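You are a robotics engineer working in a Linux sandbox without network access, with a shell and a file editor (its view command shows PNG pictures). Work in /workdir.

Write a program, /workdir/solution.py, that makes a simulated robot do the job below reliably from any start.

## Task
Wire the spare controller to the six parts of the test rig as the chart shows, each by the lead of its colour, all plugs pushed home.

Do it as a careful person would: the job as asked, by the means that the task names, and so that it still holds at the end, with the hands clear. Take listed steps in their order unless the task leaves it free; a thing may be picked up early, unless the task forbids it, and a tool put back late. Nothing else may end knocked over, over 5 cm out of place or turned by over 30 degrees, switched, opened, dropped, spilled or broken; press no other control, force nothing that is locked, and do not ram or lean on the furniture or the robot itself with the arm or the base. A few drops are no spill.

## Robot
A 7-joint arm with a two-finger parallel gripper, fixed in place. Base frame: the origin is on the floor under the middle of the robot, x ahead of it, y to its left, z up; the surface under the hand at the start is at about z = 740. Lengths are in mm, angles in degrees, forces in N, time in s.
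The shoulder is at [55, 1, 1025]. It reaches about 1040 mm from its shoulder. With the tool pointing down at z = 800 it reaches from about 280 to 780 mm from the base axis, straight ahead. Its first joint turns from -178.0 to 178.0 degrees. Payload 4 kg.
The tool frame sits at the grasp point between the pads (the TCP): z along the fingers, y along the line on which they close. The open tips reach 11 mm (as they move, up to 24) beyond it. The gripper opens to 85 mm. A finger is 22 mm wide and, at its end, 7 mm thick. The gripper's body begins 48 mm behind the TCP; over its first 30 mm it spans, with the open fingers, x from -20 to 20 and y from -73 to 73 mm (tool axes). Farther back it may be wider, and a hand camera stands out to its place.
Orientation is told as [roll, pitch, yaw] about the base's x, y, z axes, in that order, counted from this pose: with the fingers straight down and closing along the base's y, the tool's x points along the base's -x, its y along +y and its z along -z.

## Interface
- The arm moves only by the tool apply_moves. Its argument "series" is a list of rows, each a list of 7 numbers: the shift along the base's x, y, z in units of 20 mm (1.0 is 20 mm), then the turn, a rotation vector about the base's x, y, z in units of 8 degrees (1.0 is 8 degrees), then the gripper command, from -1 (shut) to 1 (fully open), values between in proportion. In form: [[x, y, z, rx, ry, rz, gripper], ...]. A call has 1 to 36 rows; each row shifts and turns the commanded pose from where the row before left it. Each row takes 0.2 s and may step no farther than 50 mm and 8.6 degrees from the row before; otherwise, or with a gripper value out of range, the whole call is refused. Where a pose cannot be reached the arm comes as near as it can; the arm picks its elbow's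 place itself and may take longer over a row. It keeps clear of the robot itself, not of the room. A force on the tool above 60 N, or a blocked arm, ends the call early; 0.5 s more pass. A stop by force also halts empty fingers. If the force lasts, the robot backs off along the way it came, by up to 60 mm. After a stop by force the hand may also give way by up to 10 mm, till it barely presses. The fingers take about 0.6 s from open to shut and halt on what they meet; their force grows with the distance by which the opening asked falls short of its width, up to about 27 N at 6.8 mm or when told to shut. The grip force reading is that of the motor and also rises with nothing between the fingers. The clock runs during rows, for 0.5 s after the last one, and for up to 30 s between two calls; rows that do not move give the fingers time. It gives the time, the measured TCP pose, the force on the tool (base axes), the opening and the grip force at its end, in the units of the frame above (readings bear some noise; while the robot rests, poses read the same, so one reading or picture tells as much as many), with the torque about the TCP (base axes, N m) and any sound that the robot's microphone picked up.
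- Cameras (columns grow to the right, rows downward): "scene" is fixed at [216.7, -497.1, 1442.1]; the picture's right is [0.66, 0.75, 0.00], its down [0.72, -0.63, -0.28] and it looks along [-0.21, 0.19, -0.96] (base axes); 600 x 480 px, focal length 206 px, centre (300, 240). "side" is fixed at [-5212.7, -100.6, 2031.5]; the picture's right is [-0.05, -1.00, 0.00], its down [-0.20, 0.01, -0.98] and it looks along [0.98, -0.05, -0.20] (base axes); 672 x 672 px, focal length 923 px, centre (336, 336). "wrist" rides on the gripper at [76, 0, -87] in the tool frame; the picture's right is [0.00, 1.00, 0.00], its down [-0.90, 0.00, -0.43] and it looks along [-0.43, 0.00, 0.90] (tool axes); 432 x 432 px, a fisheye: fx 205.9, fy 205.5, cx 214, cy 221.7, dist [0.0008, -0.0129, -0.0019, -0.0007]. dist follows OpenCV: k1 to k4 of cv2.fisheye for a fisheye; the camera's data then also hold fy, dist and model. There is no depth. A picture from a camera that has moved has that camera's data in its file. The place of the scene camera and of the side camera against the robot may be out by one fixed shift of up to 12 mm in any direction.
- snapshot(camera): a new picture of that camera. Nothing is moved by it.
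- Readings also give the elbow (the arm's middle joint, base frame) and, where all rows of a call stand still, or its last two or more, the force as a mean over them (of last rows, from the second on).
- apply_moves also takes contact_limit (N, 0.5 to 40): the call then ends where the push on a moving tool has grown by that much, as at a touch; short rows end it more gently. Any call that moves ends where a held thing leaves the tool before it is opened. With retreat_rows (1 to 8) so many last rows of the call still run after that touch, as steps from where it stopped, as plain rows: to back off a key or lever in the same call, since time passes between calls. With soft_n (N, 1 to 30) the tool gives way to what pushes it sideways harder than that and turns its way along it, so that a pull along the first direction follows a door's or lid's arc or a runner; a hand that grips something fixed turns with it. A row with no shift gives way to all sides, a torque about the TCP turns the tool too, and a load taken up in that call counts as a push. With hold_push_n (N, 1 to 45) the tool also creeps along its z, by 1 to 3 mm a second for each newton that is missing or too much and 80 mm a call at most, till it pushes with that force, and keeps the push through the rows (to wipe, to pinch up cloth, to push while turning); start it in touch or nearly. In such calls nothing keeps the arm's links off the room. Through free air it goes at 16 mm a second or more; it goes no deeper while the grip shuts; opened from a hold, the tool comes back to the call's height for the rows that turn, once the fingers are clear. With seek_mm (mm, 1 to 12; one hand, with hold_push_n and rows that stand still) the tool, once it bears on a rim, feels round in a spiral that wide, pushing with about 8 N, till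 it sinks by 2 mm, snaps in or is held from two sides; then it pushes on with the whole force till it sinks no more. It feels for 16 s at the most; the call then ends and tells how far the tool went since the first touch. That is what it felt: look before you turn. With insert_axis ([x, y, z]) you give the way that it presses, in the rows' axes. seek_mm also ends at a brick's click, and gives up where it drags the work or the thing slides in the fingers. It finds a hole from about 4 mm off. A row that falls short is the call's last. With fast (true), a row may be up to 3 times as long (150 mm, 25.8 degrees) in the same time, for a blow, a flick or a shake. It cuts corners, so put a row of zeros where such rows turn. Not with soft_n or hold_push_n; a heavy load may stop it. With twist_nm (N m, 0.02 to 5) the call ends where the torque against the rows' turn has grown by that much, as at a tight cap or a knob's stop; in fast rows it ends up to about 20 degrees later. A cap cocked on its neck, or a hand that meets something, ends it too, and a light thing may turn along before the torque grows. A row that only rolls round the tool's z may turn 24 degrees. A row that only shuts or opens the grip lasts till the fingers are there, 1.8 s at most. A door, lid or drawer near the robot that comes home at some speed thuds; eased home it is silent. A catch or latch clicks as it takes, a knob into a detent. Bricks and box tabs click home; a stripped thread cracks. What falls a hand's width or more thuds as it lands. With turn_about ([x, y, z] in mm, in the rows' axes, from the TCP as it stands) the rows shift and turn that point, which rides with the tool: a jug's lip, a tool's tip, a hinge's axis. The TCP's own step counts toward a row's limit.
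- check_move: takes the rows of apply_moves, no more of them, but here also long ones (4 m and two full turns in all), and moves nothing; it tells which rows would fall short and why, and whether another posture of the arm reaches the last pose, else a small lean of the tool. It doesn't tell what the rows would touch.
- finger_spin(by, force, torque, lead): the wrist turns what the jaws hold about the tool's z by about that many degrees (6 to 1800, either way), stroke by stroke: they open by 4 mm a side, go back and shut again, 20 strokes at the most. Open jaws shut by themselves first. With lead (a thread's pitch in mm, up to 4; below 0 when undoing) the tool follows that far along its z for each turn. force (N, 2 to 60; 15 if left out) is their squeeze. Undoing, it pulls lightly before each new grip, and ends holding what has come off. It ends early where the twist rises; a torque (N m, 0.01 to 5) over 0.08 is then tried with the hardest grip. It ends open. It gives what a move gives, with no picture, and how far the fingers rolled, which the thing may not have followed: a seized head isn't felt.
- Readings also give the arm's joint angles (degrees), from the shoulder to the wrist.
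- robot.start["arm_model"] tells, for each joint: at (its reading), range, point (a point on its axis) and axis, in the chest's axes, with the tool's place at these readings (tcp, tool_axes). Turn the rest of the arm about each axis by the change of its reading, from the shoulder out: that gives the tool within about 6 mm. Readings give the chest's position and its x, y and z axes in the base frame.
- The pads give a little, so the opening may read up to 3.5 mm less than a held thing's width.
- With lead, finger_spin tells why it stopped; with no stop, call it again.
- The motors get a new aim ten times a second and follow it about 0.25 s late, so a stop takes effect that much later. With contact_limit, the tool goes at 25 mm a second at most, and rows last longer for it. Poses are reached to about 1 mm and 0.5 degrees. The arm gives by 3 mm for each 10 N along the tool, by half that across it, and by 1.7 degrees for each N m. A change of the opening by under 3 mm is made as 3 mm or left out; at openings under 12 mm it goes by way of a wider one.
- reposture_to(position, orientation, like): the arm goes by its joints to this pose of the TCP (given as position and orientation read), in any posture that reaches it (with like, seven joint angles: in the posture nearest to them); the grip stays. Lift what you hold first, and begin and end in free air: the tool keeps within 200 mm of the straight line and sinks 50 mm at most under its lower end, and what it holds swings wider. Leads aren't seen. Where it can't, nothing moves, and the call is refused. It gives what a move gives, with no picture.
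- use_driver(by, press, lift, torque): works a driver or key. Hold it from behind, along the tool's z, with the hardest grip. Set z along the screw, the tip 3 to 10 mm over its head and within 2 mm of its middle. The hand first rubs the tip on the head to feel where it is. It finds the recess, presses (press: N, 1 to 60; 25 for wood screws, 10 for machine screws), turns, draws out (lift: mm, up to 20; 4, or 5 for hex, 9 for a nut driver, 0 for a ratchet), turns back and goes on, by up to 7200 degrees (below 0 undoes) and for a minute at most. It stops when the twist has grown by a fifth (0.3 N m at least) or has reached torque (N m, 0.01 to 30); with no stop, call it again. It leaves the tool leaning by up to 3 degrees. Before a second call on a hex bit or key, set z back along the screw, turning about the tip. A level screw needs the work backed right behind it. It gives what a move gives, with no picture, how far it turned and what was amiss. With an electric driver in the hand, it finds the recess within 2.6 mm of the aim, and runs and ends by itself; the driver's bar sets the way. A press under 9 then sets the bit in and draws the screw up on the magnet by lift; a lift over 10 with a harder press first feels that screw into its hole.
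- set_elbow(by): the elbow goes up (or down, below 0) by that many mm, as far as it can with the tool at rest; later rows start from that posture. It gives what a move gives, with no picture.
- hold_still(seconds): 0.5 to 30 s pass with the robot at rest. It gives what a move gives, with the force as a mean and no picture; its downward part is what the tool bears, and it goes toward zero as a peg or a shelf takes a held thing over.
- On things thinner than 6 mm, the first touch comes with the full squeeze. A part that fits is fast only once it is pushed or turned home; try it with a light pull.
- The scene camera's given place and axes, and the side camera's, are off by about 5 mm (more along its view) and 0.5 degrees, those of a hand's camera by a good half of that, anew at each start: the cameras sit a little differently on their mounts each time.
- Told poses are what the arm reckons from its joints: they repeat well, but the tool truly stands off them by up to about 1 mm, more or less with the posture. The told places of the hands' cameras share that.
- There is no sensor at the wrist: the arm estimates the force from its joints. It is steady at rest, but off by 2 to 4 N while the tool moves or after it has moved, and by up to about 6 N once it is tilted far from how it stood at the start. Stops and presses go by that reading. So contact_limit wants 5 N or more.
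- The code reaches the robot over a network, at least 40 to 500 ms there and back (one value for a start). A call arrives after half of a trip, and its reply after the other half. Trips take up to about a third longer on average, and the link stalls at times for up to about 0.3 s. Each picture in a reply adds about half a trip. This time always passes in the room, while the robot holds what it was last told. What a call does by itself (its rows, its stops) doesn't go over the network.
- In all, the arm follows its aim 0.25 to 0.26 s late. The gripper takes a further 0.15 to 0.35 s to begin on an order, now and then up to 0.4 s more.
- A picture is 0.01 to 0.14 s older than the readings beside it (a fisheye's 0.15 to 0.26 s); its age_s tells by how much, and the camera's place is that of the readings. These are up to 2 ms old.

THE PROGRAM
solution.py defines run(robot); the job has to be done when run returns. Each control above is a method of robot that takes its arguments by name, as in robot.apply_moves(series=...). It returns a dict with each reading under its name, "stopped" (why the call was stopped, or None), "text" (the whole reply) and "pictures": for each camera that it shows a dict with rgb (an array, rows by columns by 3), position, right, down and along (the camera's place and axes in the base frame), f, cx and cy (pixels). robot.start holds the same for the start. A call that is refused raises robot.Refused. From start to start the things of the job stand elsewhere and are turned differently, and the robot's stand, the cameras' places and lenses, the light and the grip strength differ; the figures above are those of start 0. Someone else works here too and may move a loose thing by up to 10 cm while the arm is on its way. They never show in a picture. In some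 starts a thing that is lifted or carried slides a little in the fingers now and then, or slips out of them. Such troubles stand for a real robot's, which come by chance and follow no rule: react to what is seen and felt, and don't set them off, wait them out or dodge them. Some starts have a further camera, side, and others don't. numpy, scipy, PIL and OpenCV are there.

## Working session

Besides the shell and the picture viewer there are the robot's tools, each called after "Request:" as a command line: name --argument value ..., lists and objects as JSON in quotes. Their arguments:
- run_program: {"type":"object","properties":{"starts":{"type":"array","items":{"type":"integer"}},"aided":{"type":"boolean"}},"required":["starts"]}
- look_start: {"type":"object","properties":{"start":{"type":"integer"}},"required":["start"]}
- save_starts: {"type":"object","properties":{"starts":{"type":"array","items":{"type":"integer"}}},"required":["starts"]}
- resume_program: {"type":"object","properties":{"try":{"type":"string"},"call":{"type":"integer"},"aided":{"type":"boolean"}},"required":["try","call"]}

Start 0 reads:
time_s: 0.0
position: [12.3, -376.0, 1117.1]
orientation: [0.0, 0.0, 0.0]
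force: [0.0, 0.0, 0.0]
moment: [0.0, 0.0, 0.0]
grip_width: 85.1
gripper_force: 0.1
joint angles: [-97.2, 8.9, 0.3, 83.7, -0.1, 87.4, -82.5]
elbow: [47.0, -63.9, 1441.0]
chest position: [-0.0, -0.1, 1024.9]
chest axes: [[1.0, 0.0, 0.0], [0.0, 1.0, 0.0], [0.0, 0.0, 1.0]]
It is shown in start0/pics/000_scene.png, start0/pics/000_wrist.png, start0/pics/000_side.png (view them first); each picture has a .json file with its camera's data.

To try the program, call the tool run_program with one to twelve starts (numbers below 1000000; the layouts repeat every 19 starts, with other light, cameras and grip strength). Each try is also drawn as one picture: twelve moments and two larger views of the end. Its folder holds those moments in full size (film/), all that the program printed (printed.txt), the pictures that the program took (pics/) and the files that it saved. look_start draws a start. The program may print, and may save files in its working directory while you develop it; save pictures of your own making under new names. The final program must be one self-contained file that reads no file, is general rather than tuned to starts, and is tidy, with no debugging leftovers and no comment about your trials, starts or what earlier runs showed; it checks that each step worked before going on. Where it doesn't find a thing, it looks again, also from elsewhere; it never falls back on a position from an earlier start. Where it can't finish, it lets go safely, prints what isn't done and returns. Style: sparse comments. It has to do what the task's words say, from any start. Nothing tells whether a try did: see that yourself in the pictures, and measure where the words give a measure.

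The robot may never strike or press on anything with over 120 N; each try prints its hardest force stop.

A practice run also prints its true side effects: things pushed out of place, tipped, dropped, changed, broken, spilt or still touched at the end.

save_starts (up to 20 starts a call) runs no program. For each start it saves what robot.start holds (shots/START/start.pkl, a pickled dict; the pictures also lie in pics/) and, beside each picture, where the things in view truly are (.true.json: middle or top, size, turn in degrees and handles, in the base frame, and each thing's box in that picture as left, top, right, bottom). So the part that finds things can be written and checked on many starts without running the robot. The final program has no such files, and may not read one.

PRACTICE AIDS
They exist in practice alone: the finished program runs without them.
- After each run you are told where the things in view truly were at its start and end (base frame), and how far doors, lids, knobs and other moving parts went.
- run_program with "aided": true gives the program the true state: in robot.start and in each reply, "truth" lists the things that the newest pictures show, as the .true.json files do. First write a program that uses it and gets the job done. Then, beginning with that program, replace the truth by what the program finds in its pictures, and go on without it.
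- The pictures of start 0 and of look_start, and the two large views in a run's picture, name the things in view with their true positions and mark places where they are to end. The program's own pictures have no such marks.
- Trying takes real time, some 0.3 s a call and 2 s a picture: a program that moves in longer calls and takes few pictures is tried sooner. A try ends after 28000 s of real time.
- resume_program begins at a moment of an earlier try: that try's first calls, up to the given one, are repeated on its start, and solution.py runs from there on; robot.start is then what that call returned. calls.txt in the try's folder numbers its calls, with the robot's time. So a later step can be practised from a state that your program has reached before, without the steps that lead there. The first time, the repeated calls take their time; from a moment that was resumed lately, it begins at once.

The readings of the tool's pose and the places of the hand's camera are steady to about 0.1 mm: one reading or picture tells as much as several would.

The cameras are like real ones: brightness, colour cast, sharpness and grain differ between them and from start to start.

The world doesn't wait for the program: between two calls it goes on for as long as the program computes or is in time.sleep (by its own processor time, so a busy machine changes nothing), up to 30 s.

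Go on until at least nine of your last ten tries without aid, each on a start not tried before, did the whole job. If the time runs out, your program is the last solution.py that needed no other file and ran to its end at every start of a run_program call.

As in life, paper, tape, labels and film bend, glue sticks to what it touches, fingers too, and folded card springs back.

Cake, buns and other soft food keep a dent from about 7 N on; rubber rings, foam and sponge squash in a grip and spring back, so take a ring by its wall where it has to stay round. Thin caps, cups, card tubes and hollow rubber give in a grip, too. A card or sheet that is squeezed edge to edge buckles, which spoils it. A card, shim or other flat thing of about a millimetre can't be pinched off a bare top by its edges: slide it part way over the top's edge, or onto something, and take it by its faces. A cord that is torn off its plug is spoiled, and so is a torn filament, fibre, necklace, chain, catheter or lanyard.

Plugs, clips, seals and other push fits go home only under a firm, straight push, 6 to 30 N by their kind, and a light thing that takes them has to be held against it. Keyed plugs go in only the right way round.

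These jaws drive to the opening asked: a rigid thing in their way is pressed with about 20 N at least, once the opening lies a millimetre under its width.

```bash
cd /workdir; ls -laR . | head -50; cat start0/pics/*.json; nproc; free -g; python3 -c "import cv2, numpy, scipy; print(cv2.__version__, numpy.__version__, scipy.__version__)"; pip list 2>/dev/null
```

```text
.:
total 16
drwxr-xr-x  4 agent agent 4096 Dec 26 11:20 .
drwxr-xr-x 22 root  root  4096 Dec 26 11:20 ..
drwxr-xr-x  2 agent agent 4096 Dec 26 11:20 pics
drwxr-xr-x  3 agent agent 4096 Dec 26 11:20 start0

./pics:
total 8
drwxr-xr-x 2 agent agent 4096 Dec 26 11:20 .
drwxr-xr-x 4 agent agent 4096 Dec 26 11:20 ..

./start0:
total 12
drwxr-xr-x 3 agent agent 4096 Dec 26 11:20 .
drwxr-xr-x 4 agent agent 4096 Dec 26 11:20 ..
drwxr-xr-x 2 agent agent 4096 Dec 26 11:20 pics

./start0/pics:
total 1388
drwxr-xr-x 2 agent agent   4096 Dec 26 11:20 .
drwxr-xr-x 3 agent agent   4096 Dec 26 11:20 ..
-rw-r--r-- 1 agent agent    192 Jan  1  1970 000_scene.json
-rw-r--r-- 1 agent agent 478824 Jan  1  1970 000_scene.png
-rw-r--r-- 1 agent agent    200 Jan  1  1970 000_side.json
-rw-r--r-- 1 agent agent 641835 Jan  1  1970 000_side.png
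-rw-r--r-- 1 agent agent    274 Jan  1  1970 000_wrist.json
-rw-r--r-- 1 agent agent 276881 Jan  1  1970 000_wrist.png
{"position": [216.7, -497.1, 1442.1], "right": [0.6569, 0.754, 0.0], "down": [0.7231, -0.63, -0.2832], "along": [-0.2136, 0.1861, -0.9591], "f": 205.9, "cx": 300.0, "cy": 240.0, "age_s": 0.03}{"position": [-5212.7, -100.6, 2031.5], "right": [-0.0476, -0.9989, 0.0], "down": [-0.2013, 0.0096, -0.9795], "along": [0.9784, -0.0467, -0.2015], "f": 923.2, "cx": 336.0, "cy": 336.0, "age_s": 0.049}{"position": [-64.0, -377.2, 1204.7], "right": [-0.0006, 1.0, -0.0008], "down": [0.9025, 0.0009, 0.4306], "along": [0.4306, -0.0004, -0.9025], "f": 205.9, "cx": 214.0, "cy": 221.7, "fy": 205.5, "dist": [0.0008, -0.0129, -0.0019, -0.0007], "model": "fisheye", "age_s": 0.216}2
               total        used        free      shared  buff/cache   available
Mem:               3           0           3           0           0           3
Swap:              0           0           0
4.12.0 2.3.5 1.16.1
```

View /workdir/start0/pics/000_scene.png

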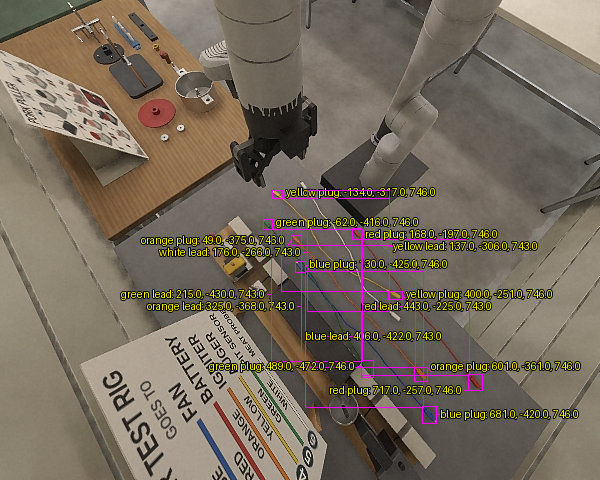

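View /workdir/start0/pics/000_wrist.png

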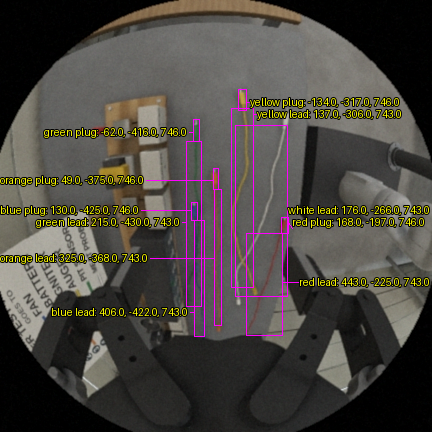

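View /workdir/start0/pics/000_side.png

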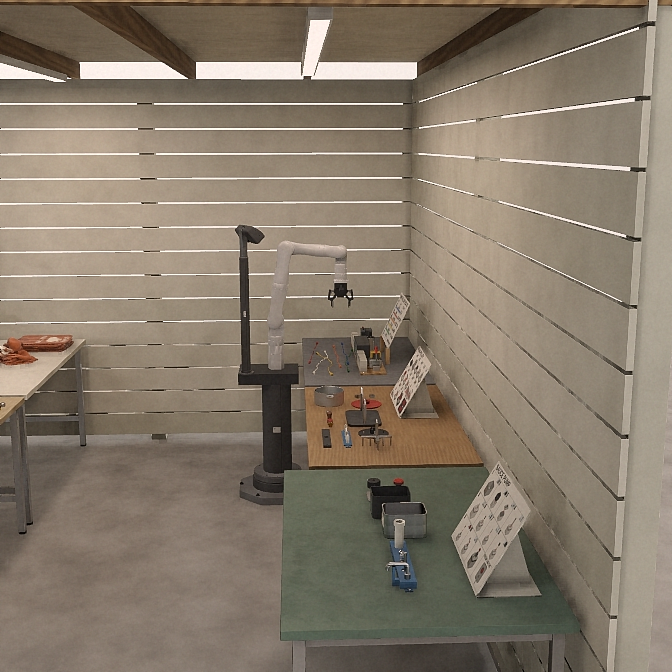

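Request:
save_starts --starts '[0,1,2,3,4,5,6,7,8,9,10,11,12,13,14,15,16,17,18]'

```text
shots/0: start.pkl, pics/000_scene.true.json, pics/000_wrist.true.json, pics/000_side.true.json
shots/1: start.pkl, pics/000_scene.true.json, pics/000_wrist.true.json, pics/000_side.true.json
shots/2: start.pkl, pics/000_scene.true.json, pics/000_wrist.true.json, pics/000_side.true.json
shots/3: start.pkl, pics/000_scene.true.json, pics/000_wrist.true.json, pics/000_side.true.json
shots/4: start.pkl, pics/000_scene.true.json, pics/000_wrist.true.json, pics/000_side.true.json
shots/5: start.pkl, pics/000_scene.true.json, pics/000_wrist.true.json, pics/000_side.true.json
shots/6: start.pkl, pics/000_scene.true.json, pics/000_wrist.true.json, pics/000_side.true.json
shots/7: start.pkl, pics/000_scene.true.json, pics/000_wrist.true.json, pics/000_side.true.json
shots/8: start.pkl, pics/000_scene.true.json, pics/000_wrist.true.json, pics/000_side.true.json
shots/9: start.pkl, pics/000_scene.true.json, pics/000_wrist.true.json, pics/000_side.true.json
shots/10: start.pkl, pics/000_scene.true.json, pics/000_wrist.true.json, pics/000_side.true.json
shots/11: start.pkl, pics/000_scene.true.json, pics/000_wrist.true.json, pics/000_side.true.json
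shots/12: start.pkl, pics/000_scene.true.json, pics/000_wrist.true.json, pics/000_side.true.json
shots/13: start.pkl, pics/000_scene.true.json, pics/000_wrist.true.json, pics/000_side.true.json
shots/14: start.pkl, pics/000_scene.true.json, pics/000_wrist.true.json, pics/000_side.true.json
shots/15: start.pkl, pics/000_scene.true.json, pics/000_wrist.true.json, pics/000_side.true.json
shots/16: start.pkl, pics/000_scene.true.json, pics/000_wrist.true.json, pics/000_side.true.json
shots/17: start.pkl, pics/000_scene.true.json, pics/000_wrist.true.json, pics/000_side.true.json
shots/18: start.pkl, pics/000_scene.true.json, pics/000_wrist.true.json, pics/000_side.true.json
```

```bash
cd /workdir; ls shots/0 shots/0/pics; cat shots/0/pics/000_scene.true.json; echo; cat shots/0/pics/000_wrist.true.json; echo; cat shots/0/pics/000_side.true.json; python3 -c "
import pickle
d=pickle.load(open('shots/0/start.pkl','rb'))
for k,v in d.items():
    if k!='pictures': print(k,v)
for k,v in d['pictures'].items(): print(k,{a:(b if a!='rgb' else b.shape) for a,b in v.items()})
"
```

```text
shots/0:
pics
start.pkl

shots/0/pics:
000_scene.json
000_scene.png
000_scene.true.json
000_side.json
000_side.png
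000_side.true.json
000_wrist.json
000_wrist.png
000_wrist.true.json
{"time_s": 0.0, "things": [{"name": "blue lead", "centre": [406.0, -422.0, 743.0], "corners": [[659.0, -420.0, 746.0], [152.0, -425.0, 746.0], [152.0, -425.0, 746.0], [659.0, -420.0, 746.0]], "top_z": 746.0, "box": [305, 271, 423, 407]}, {"name": "blue plug", "centre": [681.0, -420.0, 746.0], "size": [12.0, 12.0, 48.0], "yaw": 101.0, "tilt": 90, "foot_top_z": [740.0, 752.0], "box": [422, 406, 436, 423]}, {"name": "blue plug", "centre": [130.0, -425.0, 746.0], "size": [12.0, 12.0, 48.0], "yaw": 88.0, "tilt": 90, "foot_top_z": [740.0, 752.0], "box": [295, 261, 305, 272]}, {"name": "red lead", "centre": [443.0, -225.0, 743.0], "corners": [[190.0, -200.0, 746.0], [190.0, -200.0, 746.0], [696.0, -255.0, 746.0], [696.0, -255.0, 746.0]], "top_z": 746.0, "box": [361, 239, 469, 375]}, {"name": "red plug", "centre": [717.0, -257.0, 746.0], "size": [12.0, 12.0, 48.0], "yaw": 10.0, "tilt": 90, "foot_top_z": [740.0, 752.0], "box": [468, 374, 482, 390]}, {"name": "red plug", "centre": [168.0, -197.0, 746.0], "size": [12.0, 12.0, 48.0], "yaw": 25.0, "tilt": 90, "foot_top_z": [740.0, 752.0], "box": [352, 228, 361, 239]}, {"name": "orange lead", "centre": [325.0, -368.0, 743.0], "corners": [[579.0, -362.0, 746.0], [71.0, -375.0, 746.0], [71.0, -375.0, 746.0], [579.0, -362.0, 746.0]], "top_z": 746.0, "box": [301, 245, 415, 367]}, {"name": "orange plug", "centre": [601.0, -361.0, 746.0], "size": [12.0, 12.0, 48.0], "yaw": 26.0, "tilt": 90, "foot_top_z": [740.0, 752.0], "box": [414, 367, 427, 381]}, {"name": "orange plug", "centre": [49.0, -375.0, 746.0], "size": [12.0, 12.0, 48.0], "yaw": -4.0, "tilt": 90, "foot_top_z": [740.0, 752.0], "box": [291, 235, 301, 245]}, {"name": "yellow lead", "centre": [137.0, -306.0, 743.0],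 "corners": [[380.0, -258.0, 746.0], [-112.0, -313.0, 746.0], [-112.0, -313.0, 746.0], [380.0, -258.0, 746.0]], "top_z": 746.0, "box": [281, 198, 389, 291]}, {"name": "yellow plug", "centre": [400.0, -251.0, 746.0], "size": [12.0, 12.0, 48.0], "yaw": -85.0, "tilt": 90, "foot_top_z": [740.0, 752.0], "box": [388, 291, 402, 299]}, {"name": "yellow plug", "centre": [-134.0, -317.0, 746.0], "size": [12.0, 12.0, 48.0], "yaw": 100.0, "tilt": 90, "foot_top_z": [740.0, 752.0], "box": [272, 190, 282, 198]}, {"name": "green lead", "centre": [215.0, -430.0, 743.0], "corners": [[-38.0, -417.0, 746.0], [-38.0, -417.0, 746.0], [465.0, -468.0, 746.0], [465.0, -468.0, 746.0]], "top_z": 746.0, "box": [271, 229, 362, 361]}, {"name": "green plug", "centre": [489.0, -472.0, 746.0], "size": [12.0, 12.0, 52.0], "yaw": 63.0, "tilt": 90, "foot_top_z": [740.0, 752.0], "box": [361, 360, 373, 377]}, {"name": "green plug", "centre": [-62.0, -416.0, 746.0], "size": [12.0, 12.0, 52.0], "yaw": 47.0, "tilt": 90, "foot_top_z": [740.0, 752.0], "box": [263, 219, 272, 229]}, {"name": "white lead", "centre": [176.0, -266.0, 743.0], "corners": [[-73.0, -220.0, 746.0], [-73.0, -220.0, 746.0], [423.0, -302.0, 746.0], [423.0, -302.0, 746.0]], "top_z": 746.0, "box": [307, 190, 389, 311]}]}
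{"time_s": 0.0, "things": [{"name": "blue lead", "centre": [406.0, -422.0, 743.0], "corners": [[659.0, -420.0, 746.0], [152.0, -425.0, 746.0], [152.0, -425.0, 746.0], [659.0, -420.0, 746.0]], "top_z": 746.0, "box": [194, 220, 204, 336]}, {"name": "blue plug", "centre": [681.0, -420.0, 746.0], "size": [12.0, 12.0, 48.0], "yaw": 101.0, "tilt": 90, "foot_top_z": [740.0, 752.0]}, {"name": "blue plug", "centre": [130.0, -425.0, 746.0], "size": [12.0, 12.0, 48.0], "yaw": 88.0, "tilt": 90, "foot_top_z": [740.0, 752.0], "box": [191, 202, 197, 220]}, {"name": "red lead", "centre": [443.0, -225.0, 743.0], "corners": [[190.0, -200.0, 746.0], [190.0, -200.0, 746.0], [696.0, -255.0, 746.0], [696.0, -255.0, 746.0]], "top_z": 746.0, "box": [246, 233, 282, 335]}, {"name": "red plug", "centre": [717.0, -257.0, 746.0], "size": [12.0, 12.0, 48.0], "yaw": 10.0, "tilt": 90, "foot_top_z": [740.0, 752.0]}, {"name": "red plug", "centre": [168.0, -197.0, 746.0], "size": [12.0, 12.0, 48.0], "yaw": 25.0, "tilt": 90, "foot_top_z": [740.0, 752.0], "box": [281, 217, 288, 233]}, {"name": "orange lead", "centre": [325.0, -368.0, 743.0], "corners": [[579.0, -362.0, 746.0], [71.0, -375.0, 746.0], [71.0, -375.0, 746.0], [579.0, -362.0, 746.0]], "top_z": 746.0, "box": [214, 189, 221, 325]}, {"name": "orange plug", "centre": [601.0, -361.0, 746.0], "size": [12.0, 12.0, 48.0], "yaw": 26.0, "tilt": 90, "foot_top_z": [740.0, 752.0]}, {"name": "orange plug", "centre": [49.0, -375.0, 746.0], "size": [12.0, 12.0, 48.0], "yaw": -4.0, "tilt": 90, "foot_top_z": [740.0, 752.0], "box": [213, 168, 218, 189]}, {"name": "yellow lead", "centre": [137.0, -306.0, 743.0], "corners": [[380.0, -258.0, 746.0], [-112.0, -313.0, 746.0], [-112.0, -313.0, 746.0], [380.0, -258.0, 746.0]], "top_z": 746.0, "box": [231, 108, 253, 287]},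 {"name": "yellow plug", "centre": [400.0, -251.0, 746.0], "size": [12.0, 12.0, 48.0], "yaw": -85.0, "tilt": 90, "foot_top_z": [740.0, 752.0]}, {"name": "yellow plug", "centre": [-134.0, -317.0, 746.0], "size": [12.0, 12.0, 48.0], "yaw": 100.0, "tilt": 90, "foot_top_z": [740.0, 752.0], "box": [238, 89, 246, 110]}, {"name": "green lead", "centre": [215.0, -430.0, 743.0], "corners": [[-38.0, -417.0, 746.0], [-38.0, -417.0, 746.0], [465.0, -468.0, 746.0], [465.0, -468.0, 746.0]], "top_z": 746.0, "box": [186, 141, 201, 306]}, {"name": "green plug", "centre": [489.0, -472.0, 746.0], "size": [12.0, 12.0, 52.0], "yaw": 63.0, "tilt": 90, "foot_top_z": [740.0, 752.0]}, {"name": "green plug", "centre": [-62.0, -416.0, 746.0], "size": [12.0, 12.0, 52.0], "yaw": 47.0, "tilt": 90, "foot_top_z": [740.0, 752.0], "box": [193, 119, 199, 141]}, {"name": "white lead", "centre": [176.0, -266.0, 743.0], "corners": [[-73.0, -220.0, 746.0], [-73.0, -220.0, 746.0], [423.0, -302.0, 746.0], [423.0, -302.0, 746.0]], "top_z": 746.0, "box": [235, 125, 287, 296]}]}
{"time_s": 0.0, "things": [{"name": "blue lead", "centre": [406.0, -422.0, 743.0], "corners": [[659.0, -420.0, 746.0], [152.0, -425.0, 746.0], [152.0, -425.0, 746.0], [659.0, -420.0, 746.0]], "top_z": 746.0}, {"name": "blue plug", "centre": [681.0, -420.0, 746.0], "size": [12.0, 12.0, 48.0], "yaw": 101.0, "tilt": 90, "foot_top_z": [740.0, 752.0]}, {"name": "blue plug", "centre": [130.0, -425.0, 746.0], "size": [12.0, 12.0, 48.0], "yaw": 88.0, "tilt": 90, "foot_top_z": [740.0, 752.0]}, {"name": "red lead", "centre": [443.0, -225.0, 743.0], "corners": [[190.0, -200.0, 746.0], [190.0, -200.0, 746.0], [696.0, -255.0, 746.0], [696.0, -255.0, 746.0]], "top_z": 746.0}, {"name": "red plug", "centre": [717.0, -257.0, 746.0], "size": [12.0, 12.0, 48.0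], "yaw": 10.0, "tilt": 90, "foot_top_z": [740.0, 752.0]}, {"name": "red plug", "centre": [168.0, -197.0, 746.0], "size": [12.0, 12.0, 48.0], "yaw": 25.0, "tilt": 90, "foot_top_z": [740.0, 752.0]}, {"name": "orange lead", "centre": [325.0, -368.0, 743.0], "corners": [[579.0, -362.0, 746.0], [71.0, -375.0, 746.0], [71.0, -375.0, 746.0], [579.0, -362.0, 746.0]], "top_z": 746.0}, {"name": "orange plug", "centre": [601.0, -361.0, 746.0], "size": [12.0, 12.0, 48.0], "yaw": 26.0, "tilt": 90, "foot_top_z": [740.0, 752.0]}, {"name": "orange plug", "centre": [49.0, -375.0, 746.0], "size": [12.0, 12.0, 48.0], "yaw": -4.0, "tilt": 90, "foot_top_z": [740.0, 752.0]}, {"name": "yellow lead", "centre": [137.0, -306.0, 743.0], "corners": [[380.0, -258.0, 746.0], [-112.0, -313.0, 746.0], [-112.0, -313.0, 746.0], [380.0, -258.0, 746.0]], "top_z": 746.0}, {"name": "yellow plug", "centre": [400.0, -251.0, 746.0], "size": [12.0, 12.0, 48.0], "yaw": -85.0, "tilt": 90, "foot_top_z": [740.0, 752.0]}, {"name": "yellow plug", "centre": [-134.0, -317.0, 746.0], "size": [12.0, 12.0, 48.0], "yaw": 100.0, "tilt": 90, "foot_top_z": [740.0, 752.0]}, {"name": "green lead", "centre": [215.0, -430.0, 743.0], "corners": [[-38.0, -417.0, 746.0], [-38.0, -417.0, 746.0], [465.0, -468.0, 746.0], [465.0, -468.0, 746.0]], "top_z": 746.0}, {"name": "green plug", "centre": [489.0, -472.0, 746.0], "size": [12.0, 12.0, 52.0], "yaw": 63.0, "tilt": 90, "foot_top_z": [740.0, 752.0]}, {"name": "green plug", "centre": [-62.0, -416.0, 746.0], "size": [12.0, 12.0, 52.0], "yaw": 47.0, "tilt": 90, "foot_top_z": [740.0, 752.0]}, {"name": "white lead", "centre": [176.0, -266.0, 743.0], "corners": [[-73.0, -220.0, 746.0], [-73.0, -220.0, 746.0], [423.0, -302.0, 746.0], [423.0, -302.0, 746.0]], "top_z": 746.0}]}stopped None
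text time_s: 0.0
position: [12.3, -376.0, 1117.1]
orientation: [0.0, 0.0, 0.0]
force: [0.0, 0.0, 0.0]
moment: [0.0, 0.0, 0.0]
grip_width: 85.1
gripper_force: 0.1
joint angles: [-97.2, 8.9, 0.3, 83.7, -0.1, 87.4, -82.5]
elbow: [47.0, -63.9, 1441.0]
chest position: [-0.0, -0.1, 1024.9]
chest axes: [[1.0, 0.0, 0.0], [0.0, 1.0, 0.0], [0.0, 0.0, 1.0]]
time_s 0.0
position [12.3, -376.0, 1117.1]
orientation [0.0, 0.0, 0.0]
force [0.0, 0.0, 0.0]
moment [0.0, 0.0, 0.0]
grip_width 85.1
gripper_force 0.1
joint angles [-97.2, 8.9, 0.3, 83.7, -0.1, 87.4, -82.5]
elbow [47.0, -63.9, 1441.0]
chest position [-0.0, -0.1, 1024.9]
chest axes [[1.0, 0.0, 0.0], [0.0, 1.0, 0.0], [0.0, 0.0, 1.0]]
arm_model {'at': [-97.17, 8.89, 0.32, 83.69, -0.07, 87.42, -82.49], 'range': [[-175.0, 175.0], [-126.0, 126.0], [-175.0, 175.0], [2.0, 145.0], [-175.0, 175.0], [-117.0, 117.0], [-175.0, 175.0]], 'point': [[60.0, 0.0, -128.4], [54.7, 0.7, 0.0], [44.3, -30.8, 207.9], [46.5, -63.9, 415.7], [25.7, -271.1, 406.3], [12.1, -376.1, 401.6], [12.3, -376.1, 234.1]], 'axis': [[0.0, 0.0, 1.0], [0.9922, -0.1249, 0.0], [0.0193, 0.1533, -0.988], [0.9915, -0.1304, -0.0009], [0.1303, 0.9905, 0.0449], [0.9915, -0.1305, 0.0003], [-0.0003, 0.0001, 1.0]], 'slides': [False, False, False, False, False, False, False], 'tcp': [12.3, -376.1, 92.1], 'tool_axes': [[-1.0, -0.0003, -0.0003], [-0.0003, 1.0, -0.0001], [0.0003, -0.0001, -1.0]]}
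scene {'position': array([ 216.7, -497.1, 1442.1]), 'right': array([0.6569, 0.754 , 0.    ]), 'down': array([ 0.7231, -0.63  , -0.2832]), 'along': array([-0.2136,  0.1861, -0.9591]), 'f': 205.9, 'cx': 300.0, 'cy': 240.0, 'age_s': 0.03, 'rgb': (480, 600, 3)}
wrist {'position': array([ -64. , -377.2, 1204.7]), 'right': array([-6.e-04,  1.e+00, -8.e-04]), 'down': array([9.025e-01, 9.000e-04, 4.306e-01]), 'along': array([ 4.306e-01, -4.000e-04, -9.025e-01]), 'f': 205.9, 'cx': 214.0, 'cy': 221.7, 'fy': 205.5, 'dist': array([ 0.0008, -0.0129, -0.0019, -0.0007]), 'model': 'fisheye', 'age_s': 0.216, 'rgb': (432, 432, 3)}
side {'position': array([-5212.7,  -100.6,  2031.5]), 'right': array([-0.0476, -0.9989,  0.    ]), 'down': array([-0.2013,  0.0096, -0.9795]), 'along': array([ 0.9784, -0.0467, -0.2015]), 'f': 923.2, 'cx': 336.0, 'cy': 336.0, 'age_s': 0.049, 'rgb': (672, 672, 3)}
```

```bash
cd /workdir; mkdir -p v; cat > mont.py <<'E'
import sys,cv2,numpy as np
def mont(files,out,cols,scale=1.0):
    ims=[cv2.imread(f) if isinstance(f,str) else f for f in files]
    ims=[cv2.resize(i,None,fx=scale,fy=scale,interpolation=cv2.INTER_CUBIC if scale>1 else cv2.INTER_AREA) for i in ims]
    h=max(i.shape[0] for i in ims);w=max(i.shape[1] for i in ims)
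    rows=(len(ims)+cols-1)//cols
    M=np.zeros((rows*h,cols*w,3),np.uint8)
    for k,i in enumerate(ims):
        M[k//cols*h:k//cols*h+i.shape[0],k%cols*w:k%cols*w+i.shape[1]]=i
    cv2.imwrite(out,M)
if __name__=='__main__':
    mont(sys.argv[4:],sys.argv[1],int(sys.argv[2]),float(sys.argv[3]))
E
python3 mont.py v/a.png 3 1 shots/{0,1,2,3,4,5,6,7,8}/pics/000_scene.png
python3 mont.py v/b.png 4 1 shots/{0,1,2,3,4,5,6,7,8,9,10,11}/pics/000_wrist.png
python3 -c "
import pickle,json
for s in range(19):
    d=pickle.load(open(f'shots/{s}/start.pkl','rb'))
    p=d['pictures']
    print(s,d['position'],d['orientation'],d['joint angles'],d['chest position'],list(p),p['scene']['position'],p['scene']['f'],p['scene']['rgb'].shape,p['wrist']['f'],p['wrist']['rgb'].shape, p['wrist']['position']-d['position'])
"
```

```text
0 [12.3, -376.0, 1117.1] [0.0, 0.0, 0.0] [-97.2, 8.9, 0.3, 83.7, -0.1, 87.4, -82.5] [-0.0, -0.1, 1024.9] ['scene', 'wrist', 'side'] [ 216.7 -497.1 1442.1] 205.9 (480, 600, 3) 205.9 (432, 432, 3) [-76.3  -1.2  87.6]
1 [257.3, 338.2, 1079.4] [0.0, -0.1, 0.1] [57.0, 11.1, -3.2, 87.8, 0.7, 81.0, 119.9] [-0.1, -0.1, 1024.8] ['scene', 'wrist', 'side'] [ 404.  -487.7 1448.4] 226.8 (480, 600, 3) 205.9 (432, 432, 3) [-76.9   0.8  87.9]
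2 [458.0, 40.9, 1107.0] [-0.2, 0.0, 0.1] [-37.9, 23.0, -66.4, 80.4, 21.2, 90.0, 153.4] [0.0, 0.0, 1024.9] ['scene', 'wrist', 'side'] [  60.7  493.5 1287.8] 244.4 (480, 600, 3) 205.9 (432, 432, 3) [-76.8  -0.9  87.6]
3 [313.9, -303.8, 1116.2] [0.0, 0.0, -0.1] [-48.5, 11.2, 2.3, 81.0, -0.4, 87.9, -129.3] [-0.1, 0.1, 1024.9] ['scene', 'wrist', 'side'] [ 401.8  485.4 1292. ] 286.7 (480, 600, 3) 205.9 (432, 432, 3) [-76.7   0.8  87.5]
4 [431.4, 102.4, 1041.1] [0.0, 0.0, 0.0] [-34.5, 27.5, -74.8, 93.1, 26.8, 80.2, 136.7] [0.1, -0.1, 1024.8] ['scene', 'wrist', 'side'] [ 227.1  495.7 1283.9] 211.9 (480, 600, 3) 205.9 (432, 432, 3) [-77.5  -0.6  87.7]
5 [152.1, 434.0, 1065.7] [0.0, 0.0, 0.0] [74.5, 18.6, -4.8, 80.4, 1.6, 81.0, 100.7] [-0.0, -0.0, 1024.7] ['scene', 'wrist', 'side'] [-3180.7 -4422.2  2064.7] 324.5 (480, 600, 3) 205.9 (432, 432, 3) [-77.2  -0.2  87.4]
6 [276.1, 331.7, 1122.1] [-0.1, 0.1, 0.0] [57.7, 11.2, 1.4, 79.8, -0.3, 89.0, 123.6] [-0.0, -0.0, 1024.9] ['scene', 'wrist', 'side'] [  57.  -637.8 1290.4] 294.5 (480, 600, 3) 205.9 (432, 432, 3) [-77.8  -0.4  87.7]
7 [323.6, 326.7, 1083.5] [0.0, 0.0, 0.0] [51.8, 14.8, 1.1, 82.2, -0.3, 82.9, 129.4] [0.1, 0.0, 1024.7] ['scene', 'wrist', 'side'] [-3812.4 -4365.4  2092.2] 659.4 (480, 600, 3) 205.9 (432, 432, 3) [-75.5  -0.3  87.5]
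8 [412.3, 125.9, 1045.1] [0.0, 0.0, 0.0] [-32.2, 24.9, -74.7, 94.4, 24.5, 79.6, 134.3] [-0.0, 0.1, 1024.8] ['scene', 'wrist', 'side'] [ 216.9 -490.2 1445.4] 242.2 (480, 600, 3) 205.9 (432, 432, 3) [-76.8   0.9  87.9]
9 [457.7, 46.7, 1094.6] [-0.2, -0.1, 0.0] [-37.7, 23.6, -67.1, 82.5, 21.9, 88.0, 151.7] [-0.1, 0.1, 1024.8] ['scene', 'wrist', 'side'] [  61.   645.5 1287.1] 242.0 (480, 600, 3) 205.9 (432, 432, 3) [-76.7  -1.1  87.9]
10 [250.0, 281.1, 1130.2] [0.0, 0.0, 0.0] [53.3, 3.5, -2.6, 87.5, 0.2, 89.1, 124.1] [0.1, -0.1, 1024.8] ['scene', 'wrist', 'side'] [ 401.8 -636.7 1289.2] 287.0 (480, 600, 3) 205.9 (432, 432, 3) [-75.1   0.   87.5]
11 [437.5, 322.4, 1092.2] [0.0, -0.1, 0.0] [39.4, 25.6, -1.7, 64.8, 0.8, 89.5, 139.1] [0.0, 0.0, 1024.8] ['scene', 'wrist', 'side'] [  60.4  643.3 1287.7] 275.7 (480, 600, 3) 205.9 (432, 432, 3) [-76.1   1.2  87.9]
12 [459.4, -24.7, 1105.1] [0.0, 0.0, 0.1] [50.7, 32.6, 94.8, 83.9, -32.8, 97.7, -139.8] [0.0, 0.1, 1024.9] ['scene', 'wrist', 'side'] [ 224.6 -493.6 1443.7] 202.0 (480, 600, 3) 205.9 (432, 432, 3) [-76.4   1.5  87.8]
13 [396.7, -232.0, 1113.5] [0.0, 0.0, 0.0] [-10.1, 13.8, 33.0, 80.0, -7.5, 88.4, -137.4] [-0.1, -0.1, 1024.9] ['scene', 'wrist', 'side'] [ 398.8 -493.5 1443. ] 308.2 (480, 600, 3) 205.9 (432, 432, 3) [-76.4  -1.1  87.6]
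14 [377.4, 261.7, 1079.7] [-0.1, 0.1, 0.0] [27.5, 14.7, -15.7, 83.8, 4.0, 82.2, 136.7] [0.1, -0.1, 1024.9] ['scene', 'wrist', 'side'] [ 226.9  646.4 1443.5] 276.0 (480, 600, 3) 205.9 (432, 432, 3) [-76.   -0.9  87.9]
15 [235.6, 348.9, 1049.2] [0.0, 0.0, 0.1] [63.2, 11.8, 0.1, 92.6, 0.0, 75.6, 117.0] [0.0, -0.0, 1024.7] ['scene', 'wrist', 'side'] [-4284.3 -5272.9  2141.8] 659.4 (480, 600, 3) 205.9 (432, 432, 3) [-76.9   1.3  87.9]
16 [193.3, 404.7, 1094.8] [0.0, 0.0, 0.1] [73.5, 15.5, 2.7, 79.2, -0.7, 85.3, 109.2] [0.0, 0.0, 1024.7] ['scene', 'wrist', 'side'] [-3541.7 -4173.7  2029.5] 659.4 (480, 600, 3) 205.9 (432, 432, 3) [-77.4   0.1  87.8]
17 [338.1, 165.0, 1135.7] [0.0, 0.0, 0.1] [18.7, 1.6, -12.1, 88.5, 0.3, 90.0, 149.2] [-0.2, 0.0, 1024.7] ['scene', 'wrist', 'side'] [ 219.8 -488.3 1446.8] 296.2 (480, 600, 3) 205.9 (432, 432, 3) [-75.1   0.9  88.1]
18 [127.0, 354.3, 1113.4] [0.0, 0.0, 0.0] [78.3, 6.4, -0.9, 87.3, 0.1, 86.3, 100.8] [0.1, -0.1, 1024.8] ['scene', 'wrist', 'side'] [ 395.3 -488.5 1447.7] 226.0 (480, 600, 3) 205.9 (432, 432, 3) [-77.1   0.4  87.6]
```

View /workdir/v/a.png

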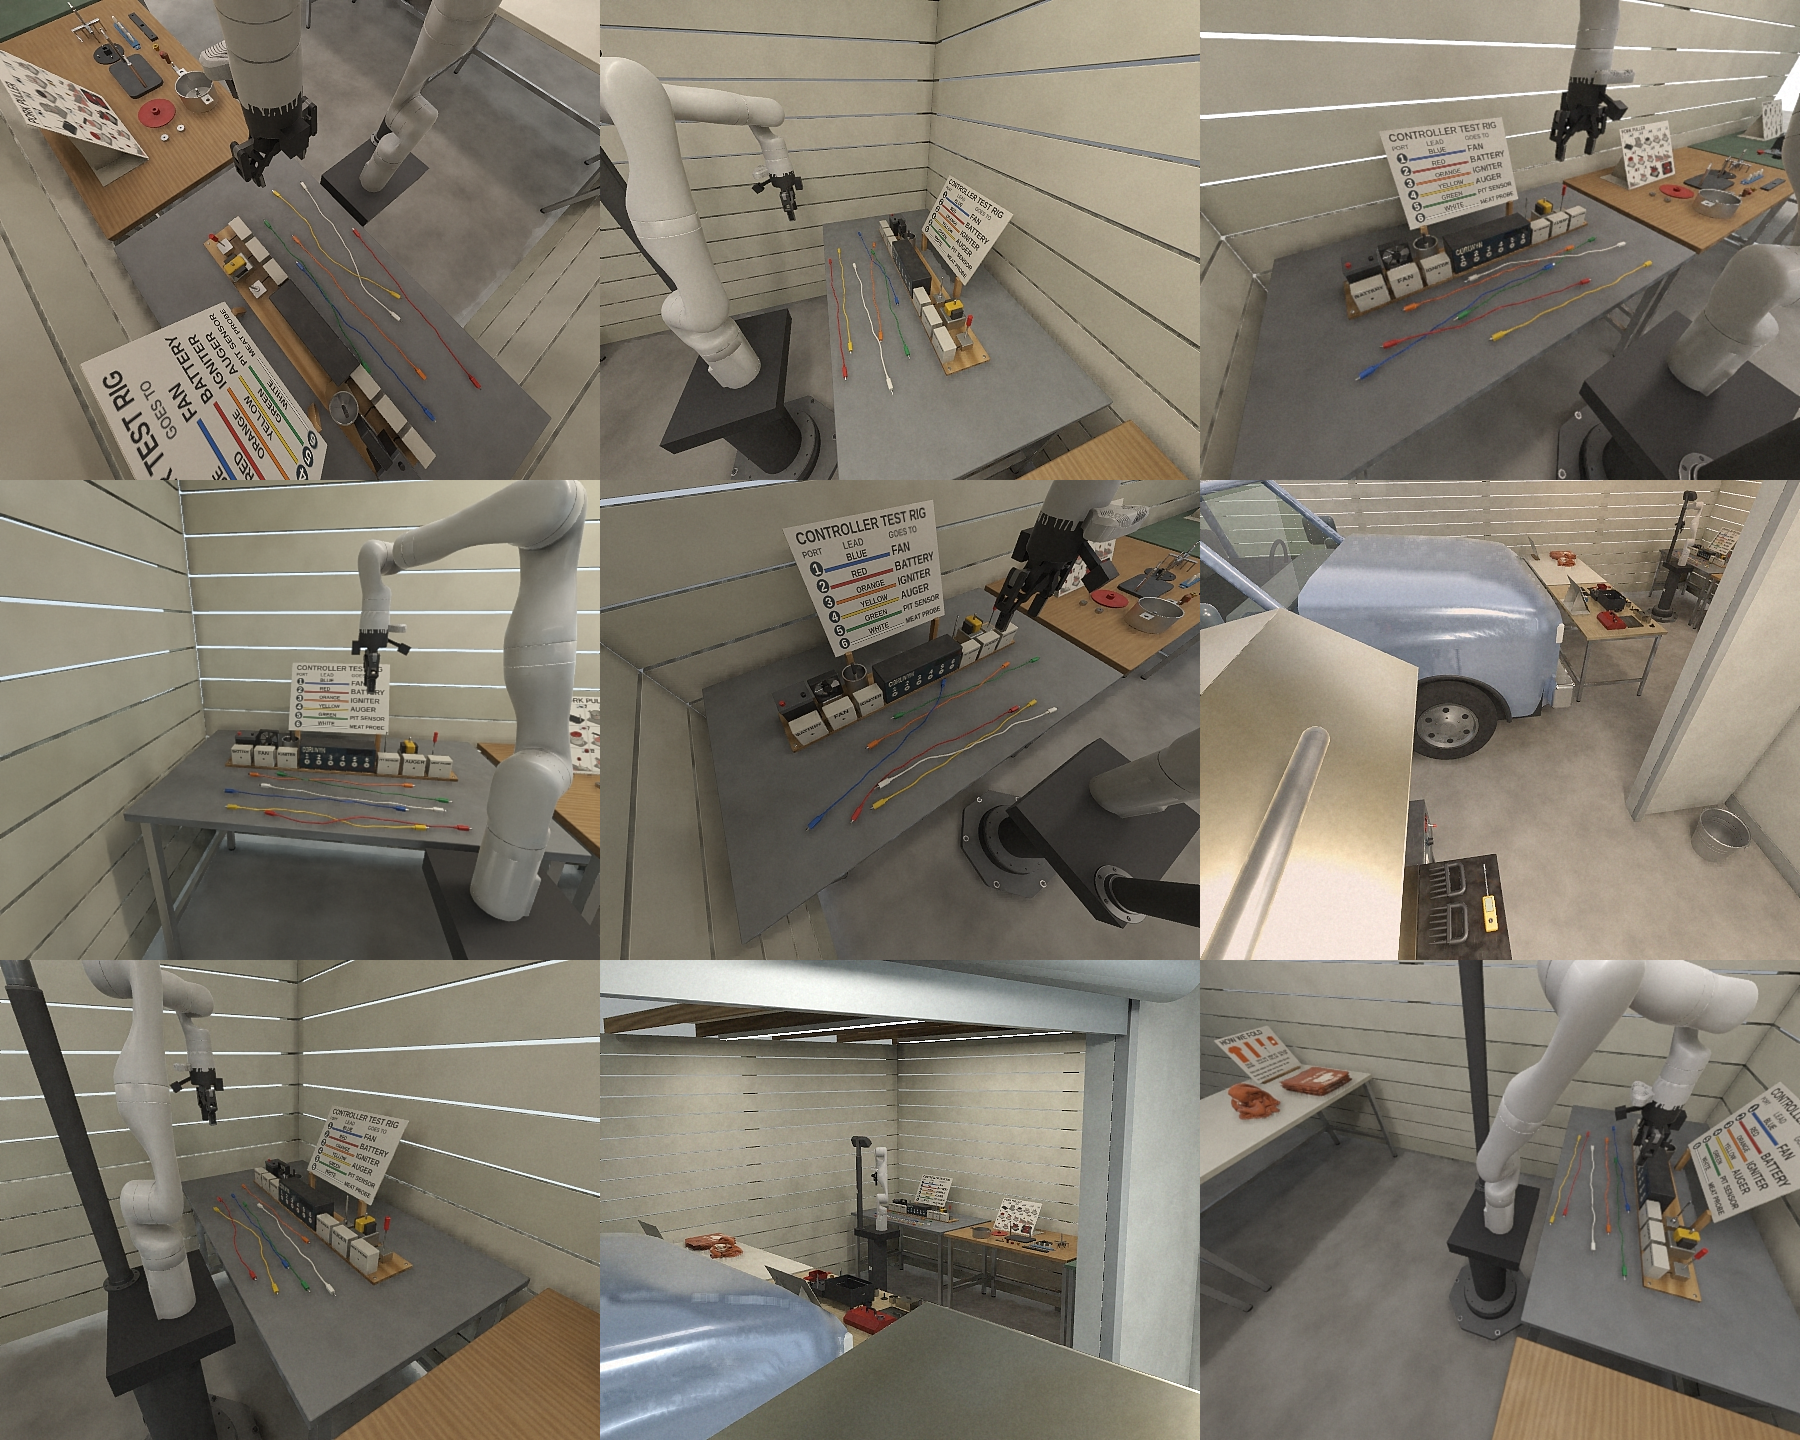

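View /workdir/v/b.png

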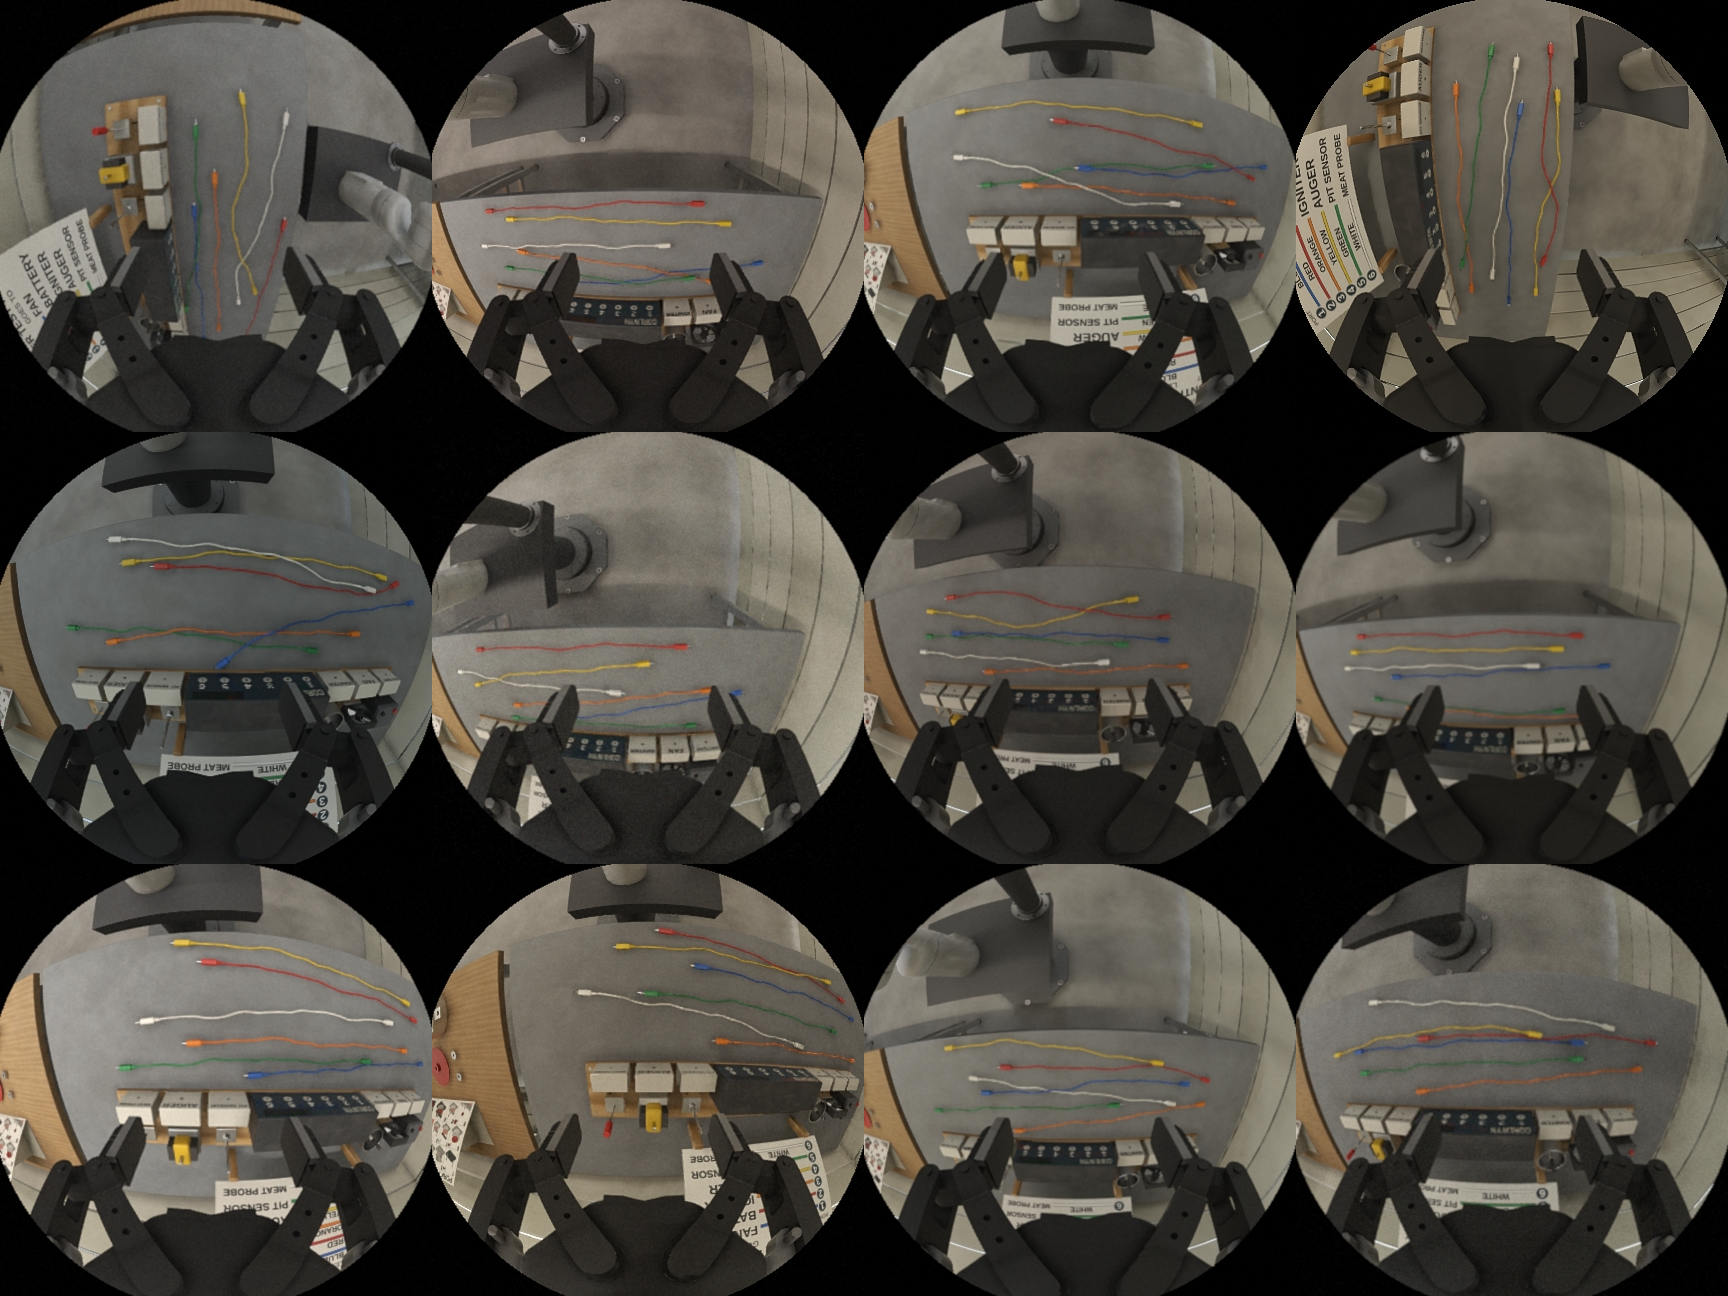

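```bash
cd /workdir; python3 mont.py v/a.png 3 1 shots/{9,10,11,12,13,14,17,18,16}/pics/000_scene.png
python3 mont.py v/b.png 4 1 shots/{12,13,14,15,16,17,18}/pics/000_wrist.png
python3 -c "
import pickle,json
for s in range(19):
    T={}
    for c in ['scene','wrist','side']:
        for t in json.load(open(f'shots/{s}/pics/000_{c}.true.json'))['things']:
            T[(t['name'],tuple(t['centre']))]=t
    print(s,'; '.join(k[0].replace(' plug','')+str([int(x) for x in k[1]])+(str(int(t['size'][2])) if 'size' in t else '') for k,t in T.items() if 'lead' not in k[0]))
"
```

```text
0 blue[681, -420, 746]48; blue[130, -425, 746]48; red[717, -257, 746]48; red[168, -197, 746]48; orange[601, -361, 746]48; orange[49, -375, 746]48; yellow[400, -251, 746]48; yellow[-134, -317, 746]48; green[489, -472, 746]52; green[-62, -416, 746]52
1 blue[514, 664, 746]48; red[337, 456, 746]48; red[348, -96, 746]48; orange[477, -14, 746]48; yellow[386, 530, 746]48; yellow[373, -21, 746]48; green[549, 461, 750]52; green[544, -92, 746]52; white[445, 386, 746]52; white[466, -169, 746]52
2 blue[413, 603, 746]48; blue[466, 58, 749]48; red[455, 548, 746]48; red[361, 5, 746]48; orange[536, 480, 746]48; orange[504, -71, 746]48; yellow[342, 321, 746]48; yellow[311, -229, 746]48; green[441, 371, 746]52; green[499, -179, 746]52
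3 blue[744, -308, 746]48; blue[194, -282, 746]48; red[583, -211, 746]48; red[41, -215, 746]48; orange[691, -424, 746]48; orange[141, -421, 746]48; yellow[703, -224, 746]48; yellow[158, -202, 746]48; green[596, -441, 746]52; green[48, -345, 746]52
4 blue[383, 635, 746]48; blue[562, 121, 746]48; red[348, 547, 746]48; red[361, 5, 746]48; orange[487, 430, 746]48; orange[511, -120, 746]48; yellow[340, 491, 746]48; yellow[347, -60, 746]48; green[531, 321, 746]52; green[474, -231, 746]52
5 blue[385, 677, 746]48; red[252, 512, 746]48; red[258, -40, 746]48; orange[371, 590, 746]48; orange[445, 43, 746]48; yellow[295, 430, 746]48; yellow[383, -113, 746]48; green[494, 567, 746]52; green[503, 11, 746]52; white[378, 362, 746]52
6 blue[387, 552, 746]48; blue[365, 1, 746]48; red[325, 545, 746]48; red[264, 2, 746]48; orange[465, 631, 746]48; orange[482, 81, 746]48; yellow[286, 457, 746]48; yellow[295, -79, 746]48; green[402, 445, 746]52; green[369, -110, 746]52
7 blue[485, 567, 746]48; blue[519, 17, 746]48; red[403, 479, 746]48; red[397, -72, 746]48; yellow[437, 436, 746]48; yellow[443, -116, 746]48; green[625, 468, 746]52; green[605, -86, 746]52; white[480, 384, 746]52; white[498, -172, 746]52
8 blue[442, 758, 746]48; blue[496, 209, 746]48; red[319, 666, 746]48; red[275, 116, 746]48; orange[411, 638, 746]48; orange[429, 87, 746]48; yellow[280, 617, 746]48; yellow[235, 67, 746]48; green[453, 491, 746]52; green[478, -65, 746]52
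9 blue[348, 711, 746]48; blue[313, 161, 746]48; red[302, 634, 746]48; red[237, 86, 746]48; orange[490, 769, 746]48; orange[477, 218, 746]48; yellow[267, 550, 746]48; yellow[273, -1, 746]48; green[409, 610, 746]52; green[378, 55, 746]52
10 blue[396, 575, 746]48; blue[422, 26, 746]48; red[383, 644, 746]48; red[349, 96, 746]48; orange[464, 649, 746]48; orange[548, 104, 746]48; yellow[337, 480, 746]48; yellow[288, -66, 746]48; green[459, 379, 746]52; green[489, -177, 746]52
11 blue[462, 476, 746]48; blue[468, -76, 746]48; red[446, 682, 746]48; red[450, 131, 746]48; orange[520, 651, 746]48; orange[583, 103, 746]48; yellow[446, 377, 746]48; yellow[471, -171, 746]48; green[500, 480, 746]52; green[531, -75, 746]52
12 blue[543, -516, 746]48; blue[-2, -465, 746]48; red[670, -278, 746]48; red[119, -252, 746]48; orange[630, -471, 746]48; orange[89, -503, 746]48; yellow[493, -299, 746]48; yellow[-58, -283, 746]48; green[580, -391, 746]52; green[24, -388, 746]52
13 blue[589, -424, 746]48; blue[39, -385, 746]48; red[707, -280, 746]48; red[165, -193, 746]48; orange[763, -418, 746]48; orange[213, -413, 747]48; yellow[550, -215, 746]48; yellow[4, -218, 746]48; green[669, -335, 746]52; green[136, -442, 746]52
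14 blue[303, 661, 746]48; blue[370, 115, 746]48; red[235, 685, 746]48; red[234, 133, 746]48; orange[497, 700, 746]48; orange[489, 149, 746]48; yellow[388, 405, 746]48; yellow[310, -141, 746]48; green[476, 577, 746]52; green[417, 25, 746]52
15 blue[441, 583, 746]48; red[442, 503, 746]48; red[409, -48, 746]48; orange[591, 430, 746]48; orange[579, -121, 746]48; yellow[378, 264, 746]48; yellow[389, -288, 746]48; green[496, 449, 746]52; green[493, -103, 746]52; white[485, 295, 746]52
16 blue[550, 588, 746]48; blue[500, 40, 746]48; red[334, 581, 746]48; red[364, 31, 746]48; orange[479, 535, 746]48; orange[528, -14, 746]48; yellow[324, 404, 746]48; yellow[352, -146, 746]48; green[465, 351, 746]52; green[510, -203, 746]52
17 blue[388, 499, 746]48; blue[482, -35, 746]48; red[246, 478, 746]48; red[248, -73, 746]48; orange[444, 514, 746]48; orange[446, -34, 746]48; yellow[300, 365, 746]48; yellow[272, -186, 746]48; green[468, 407, 746]52; green[398, -131, 746]52
18 blue[499, 544, 746]48; blue[600, 6, 746]48; red[357, 594, 746]48; red[371, 43, 746]48; orange[549, 546, 746]48; orange[476, -1, 746]48; yellow[388, 337, 746]48; yellow[409, -214, 746]48; green[572, 583, 746]52; green[563, 33, 746]52
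```

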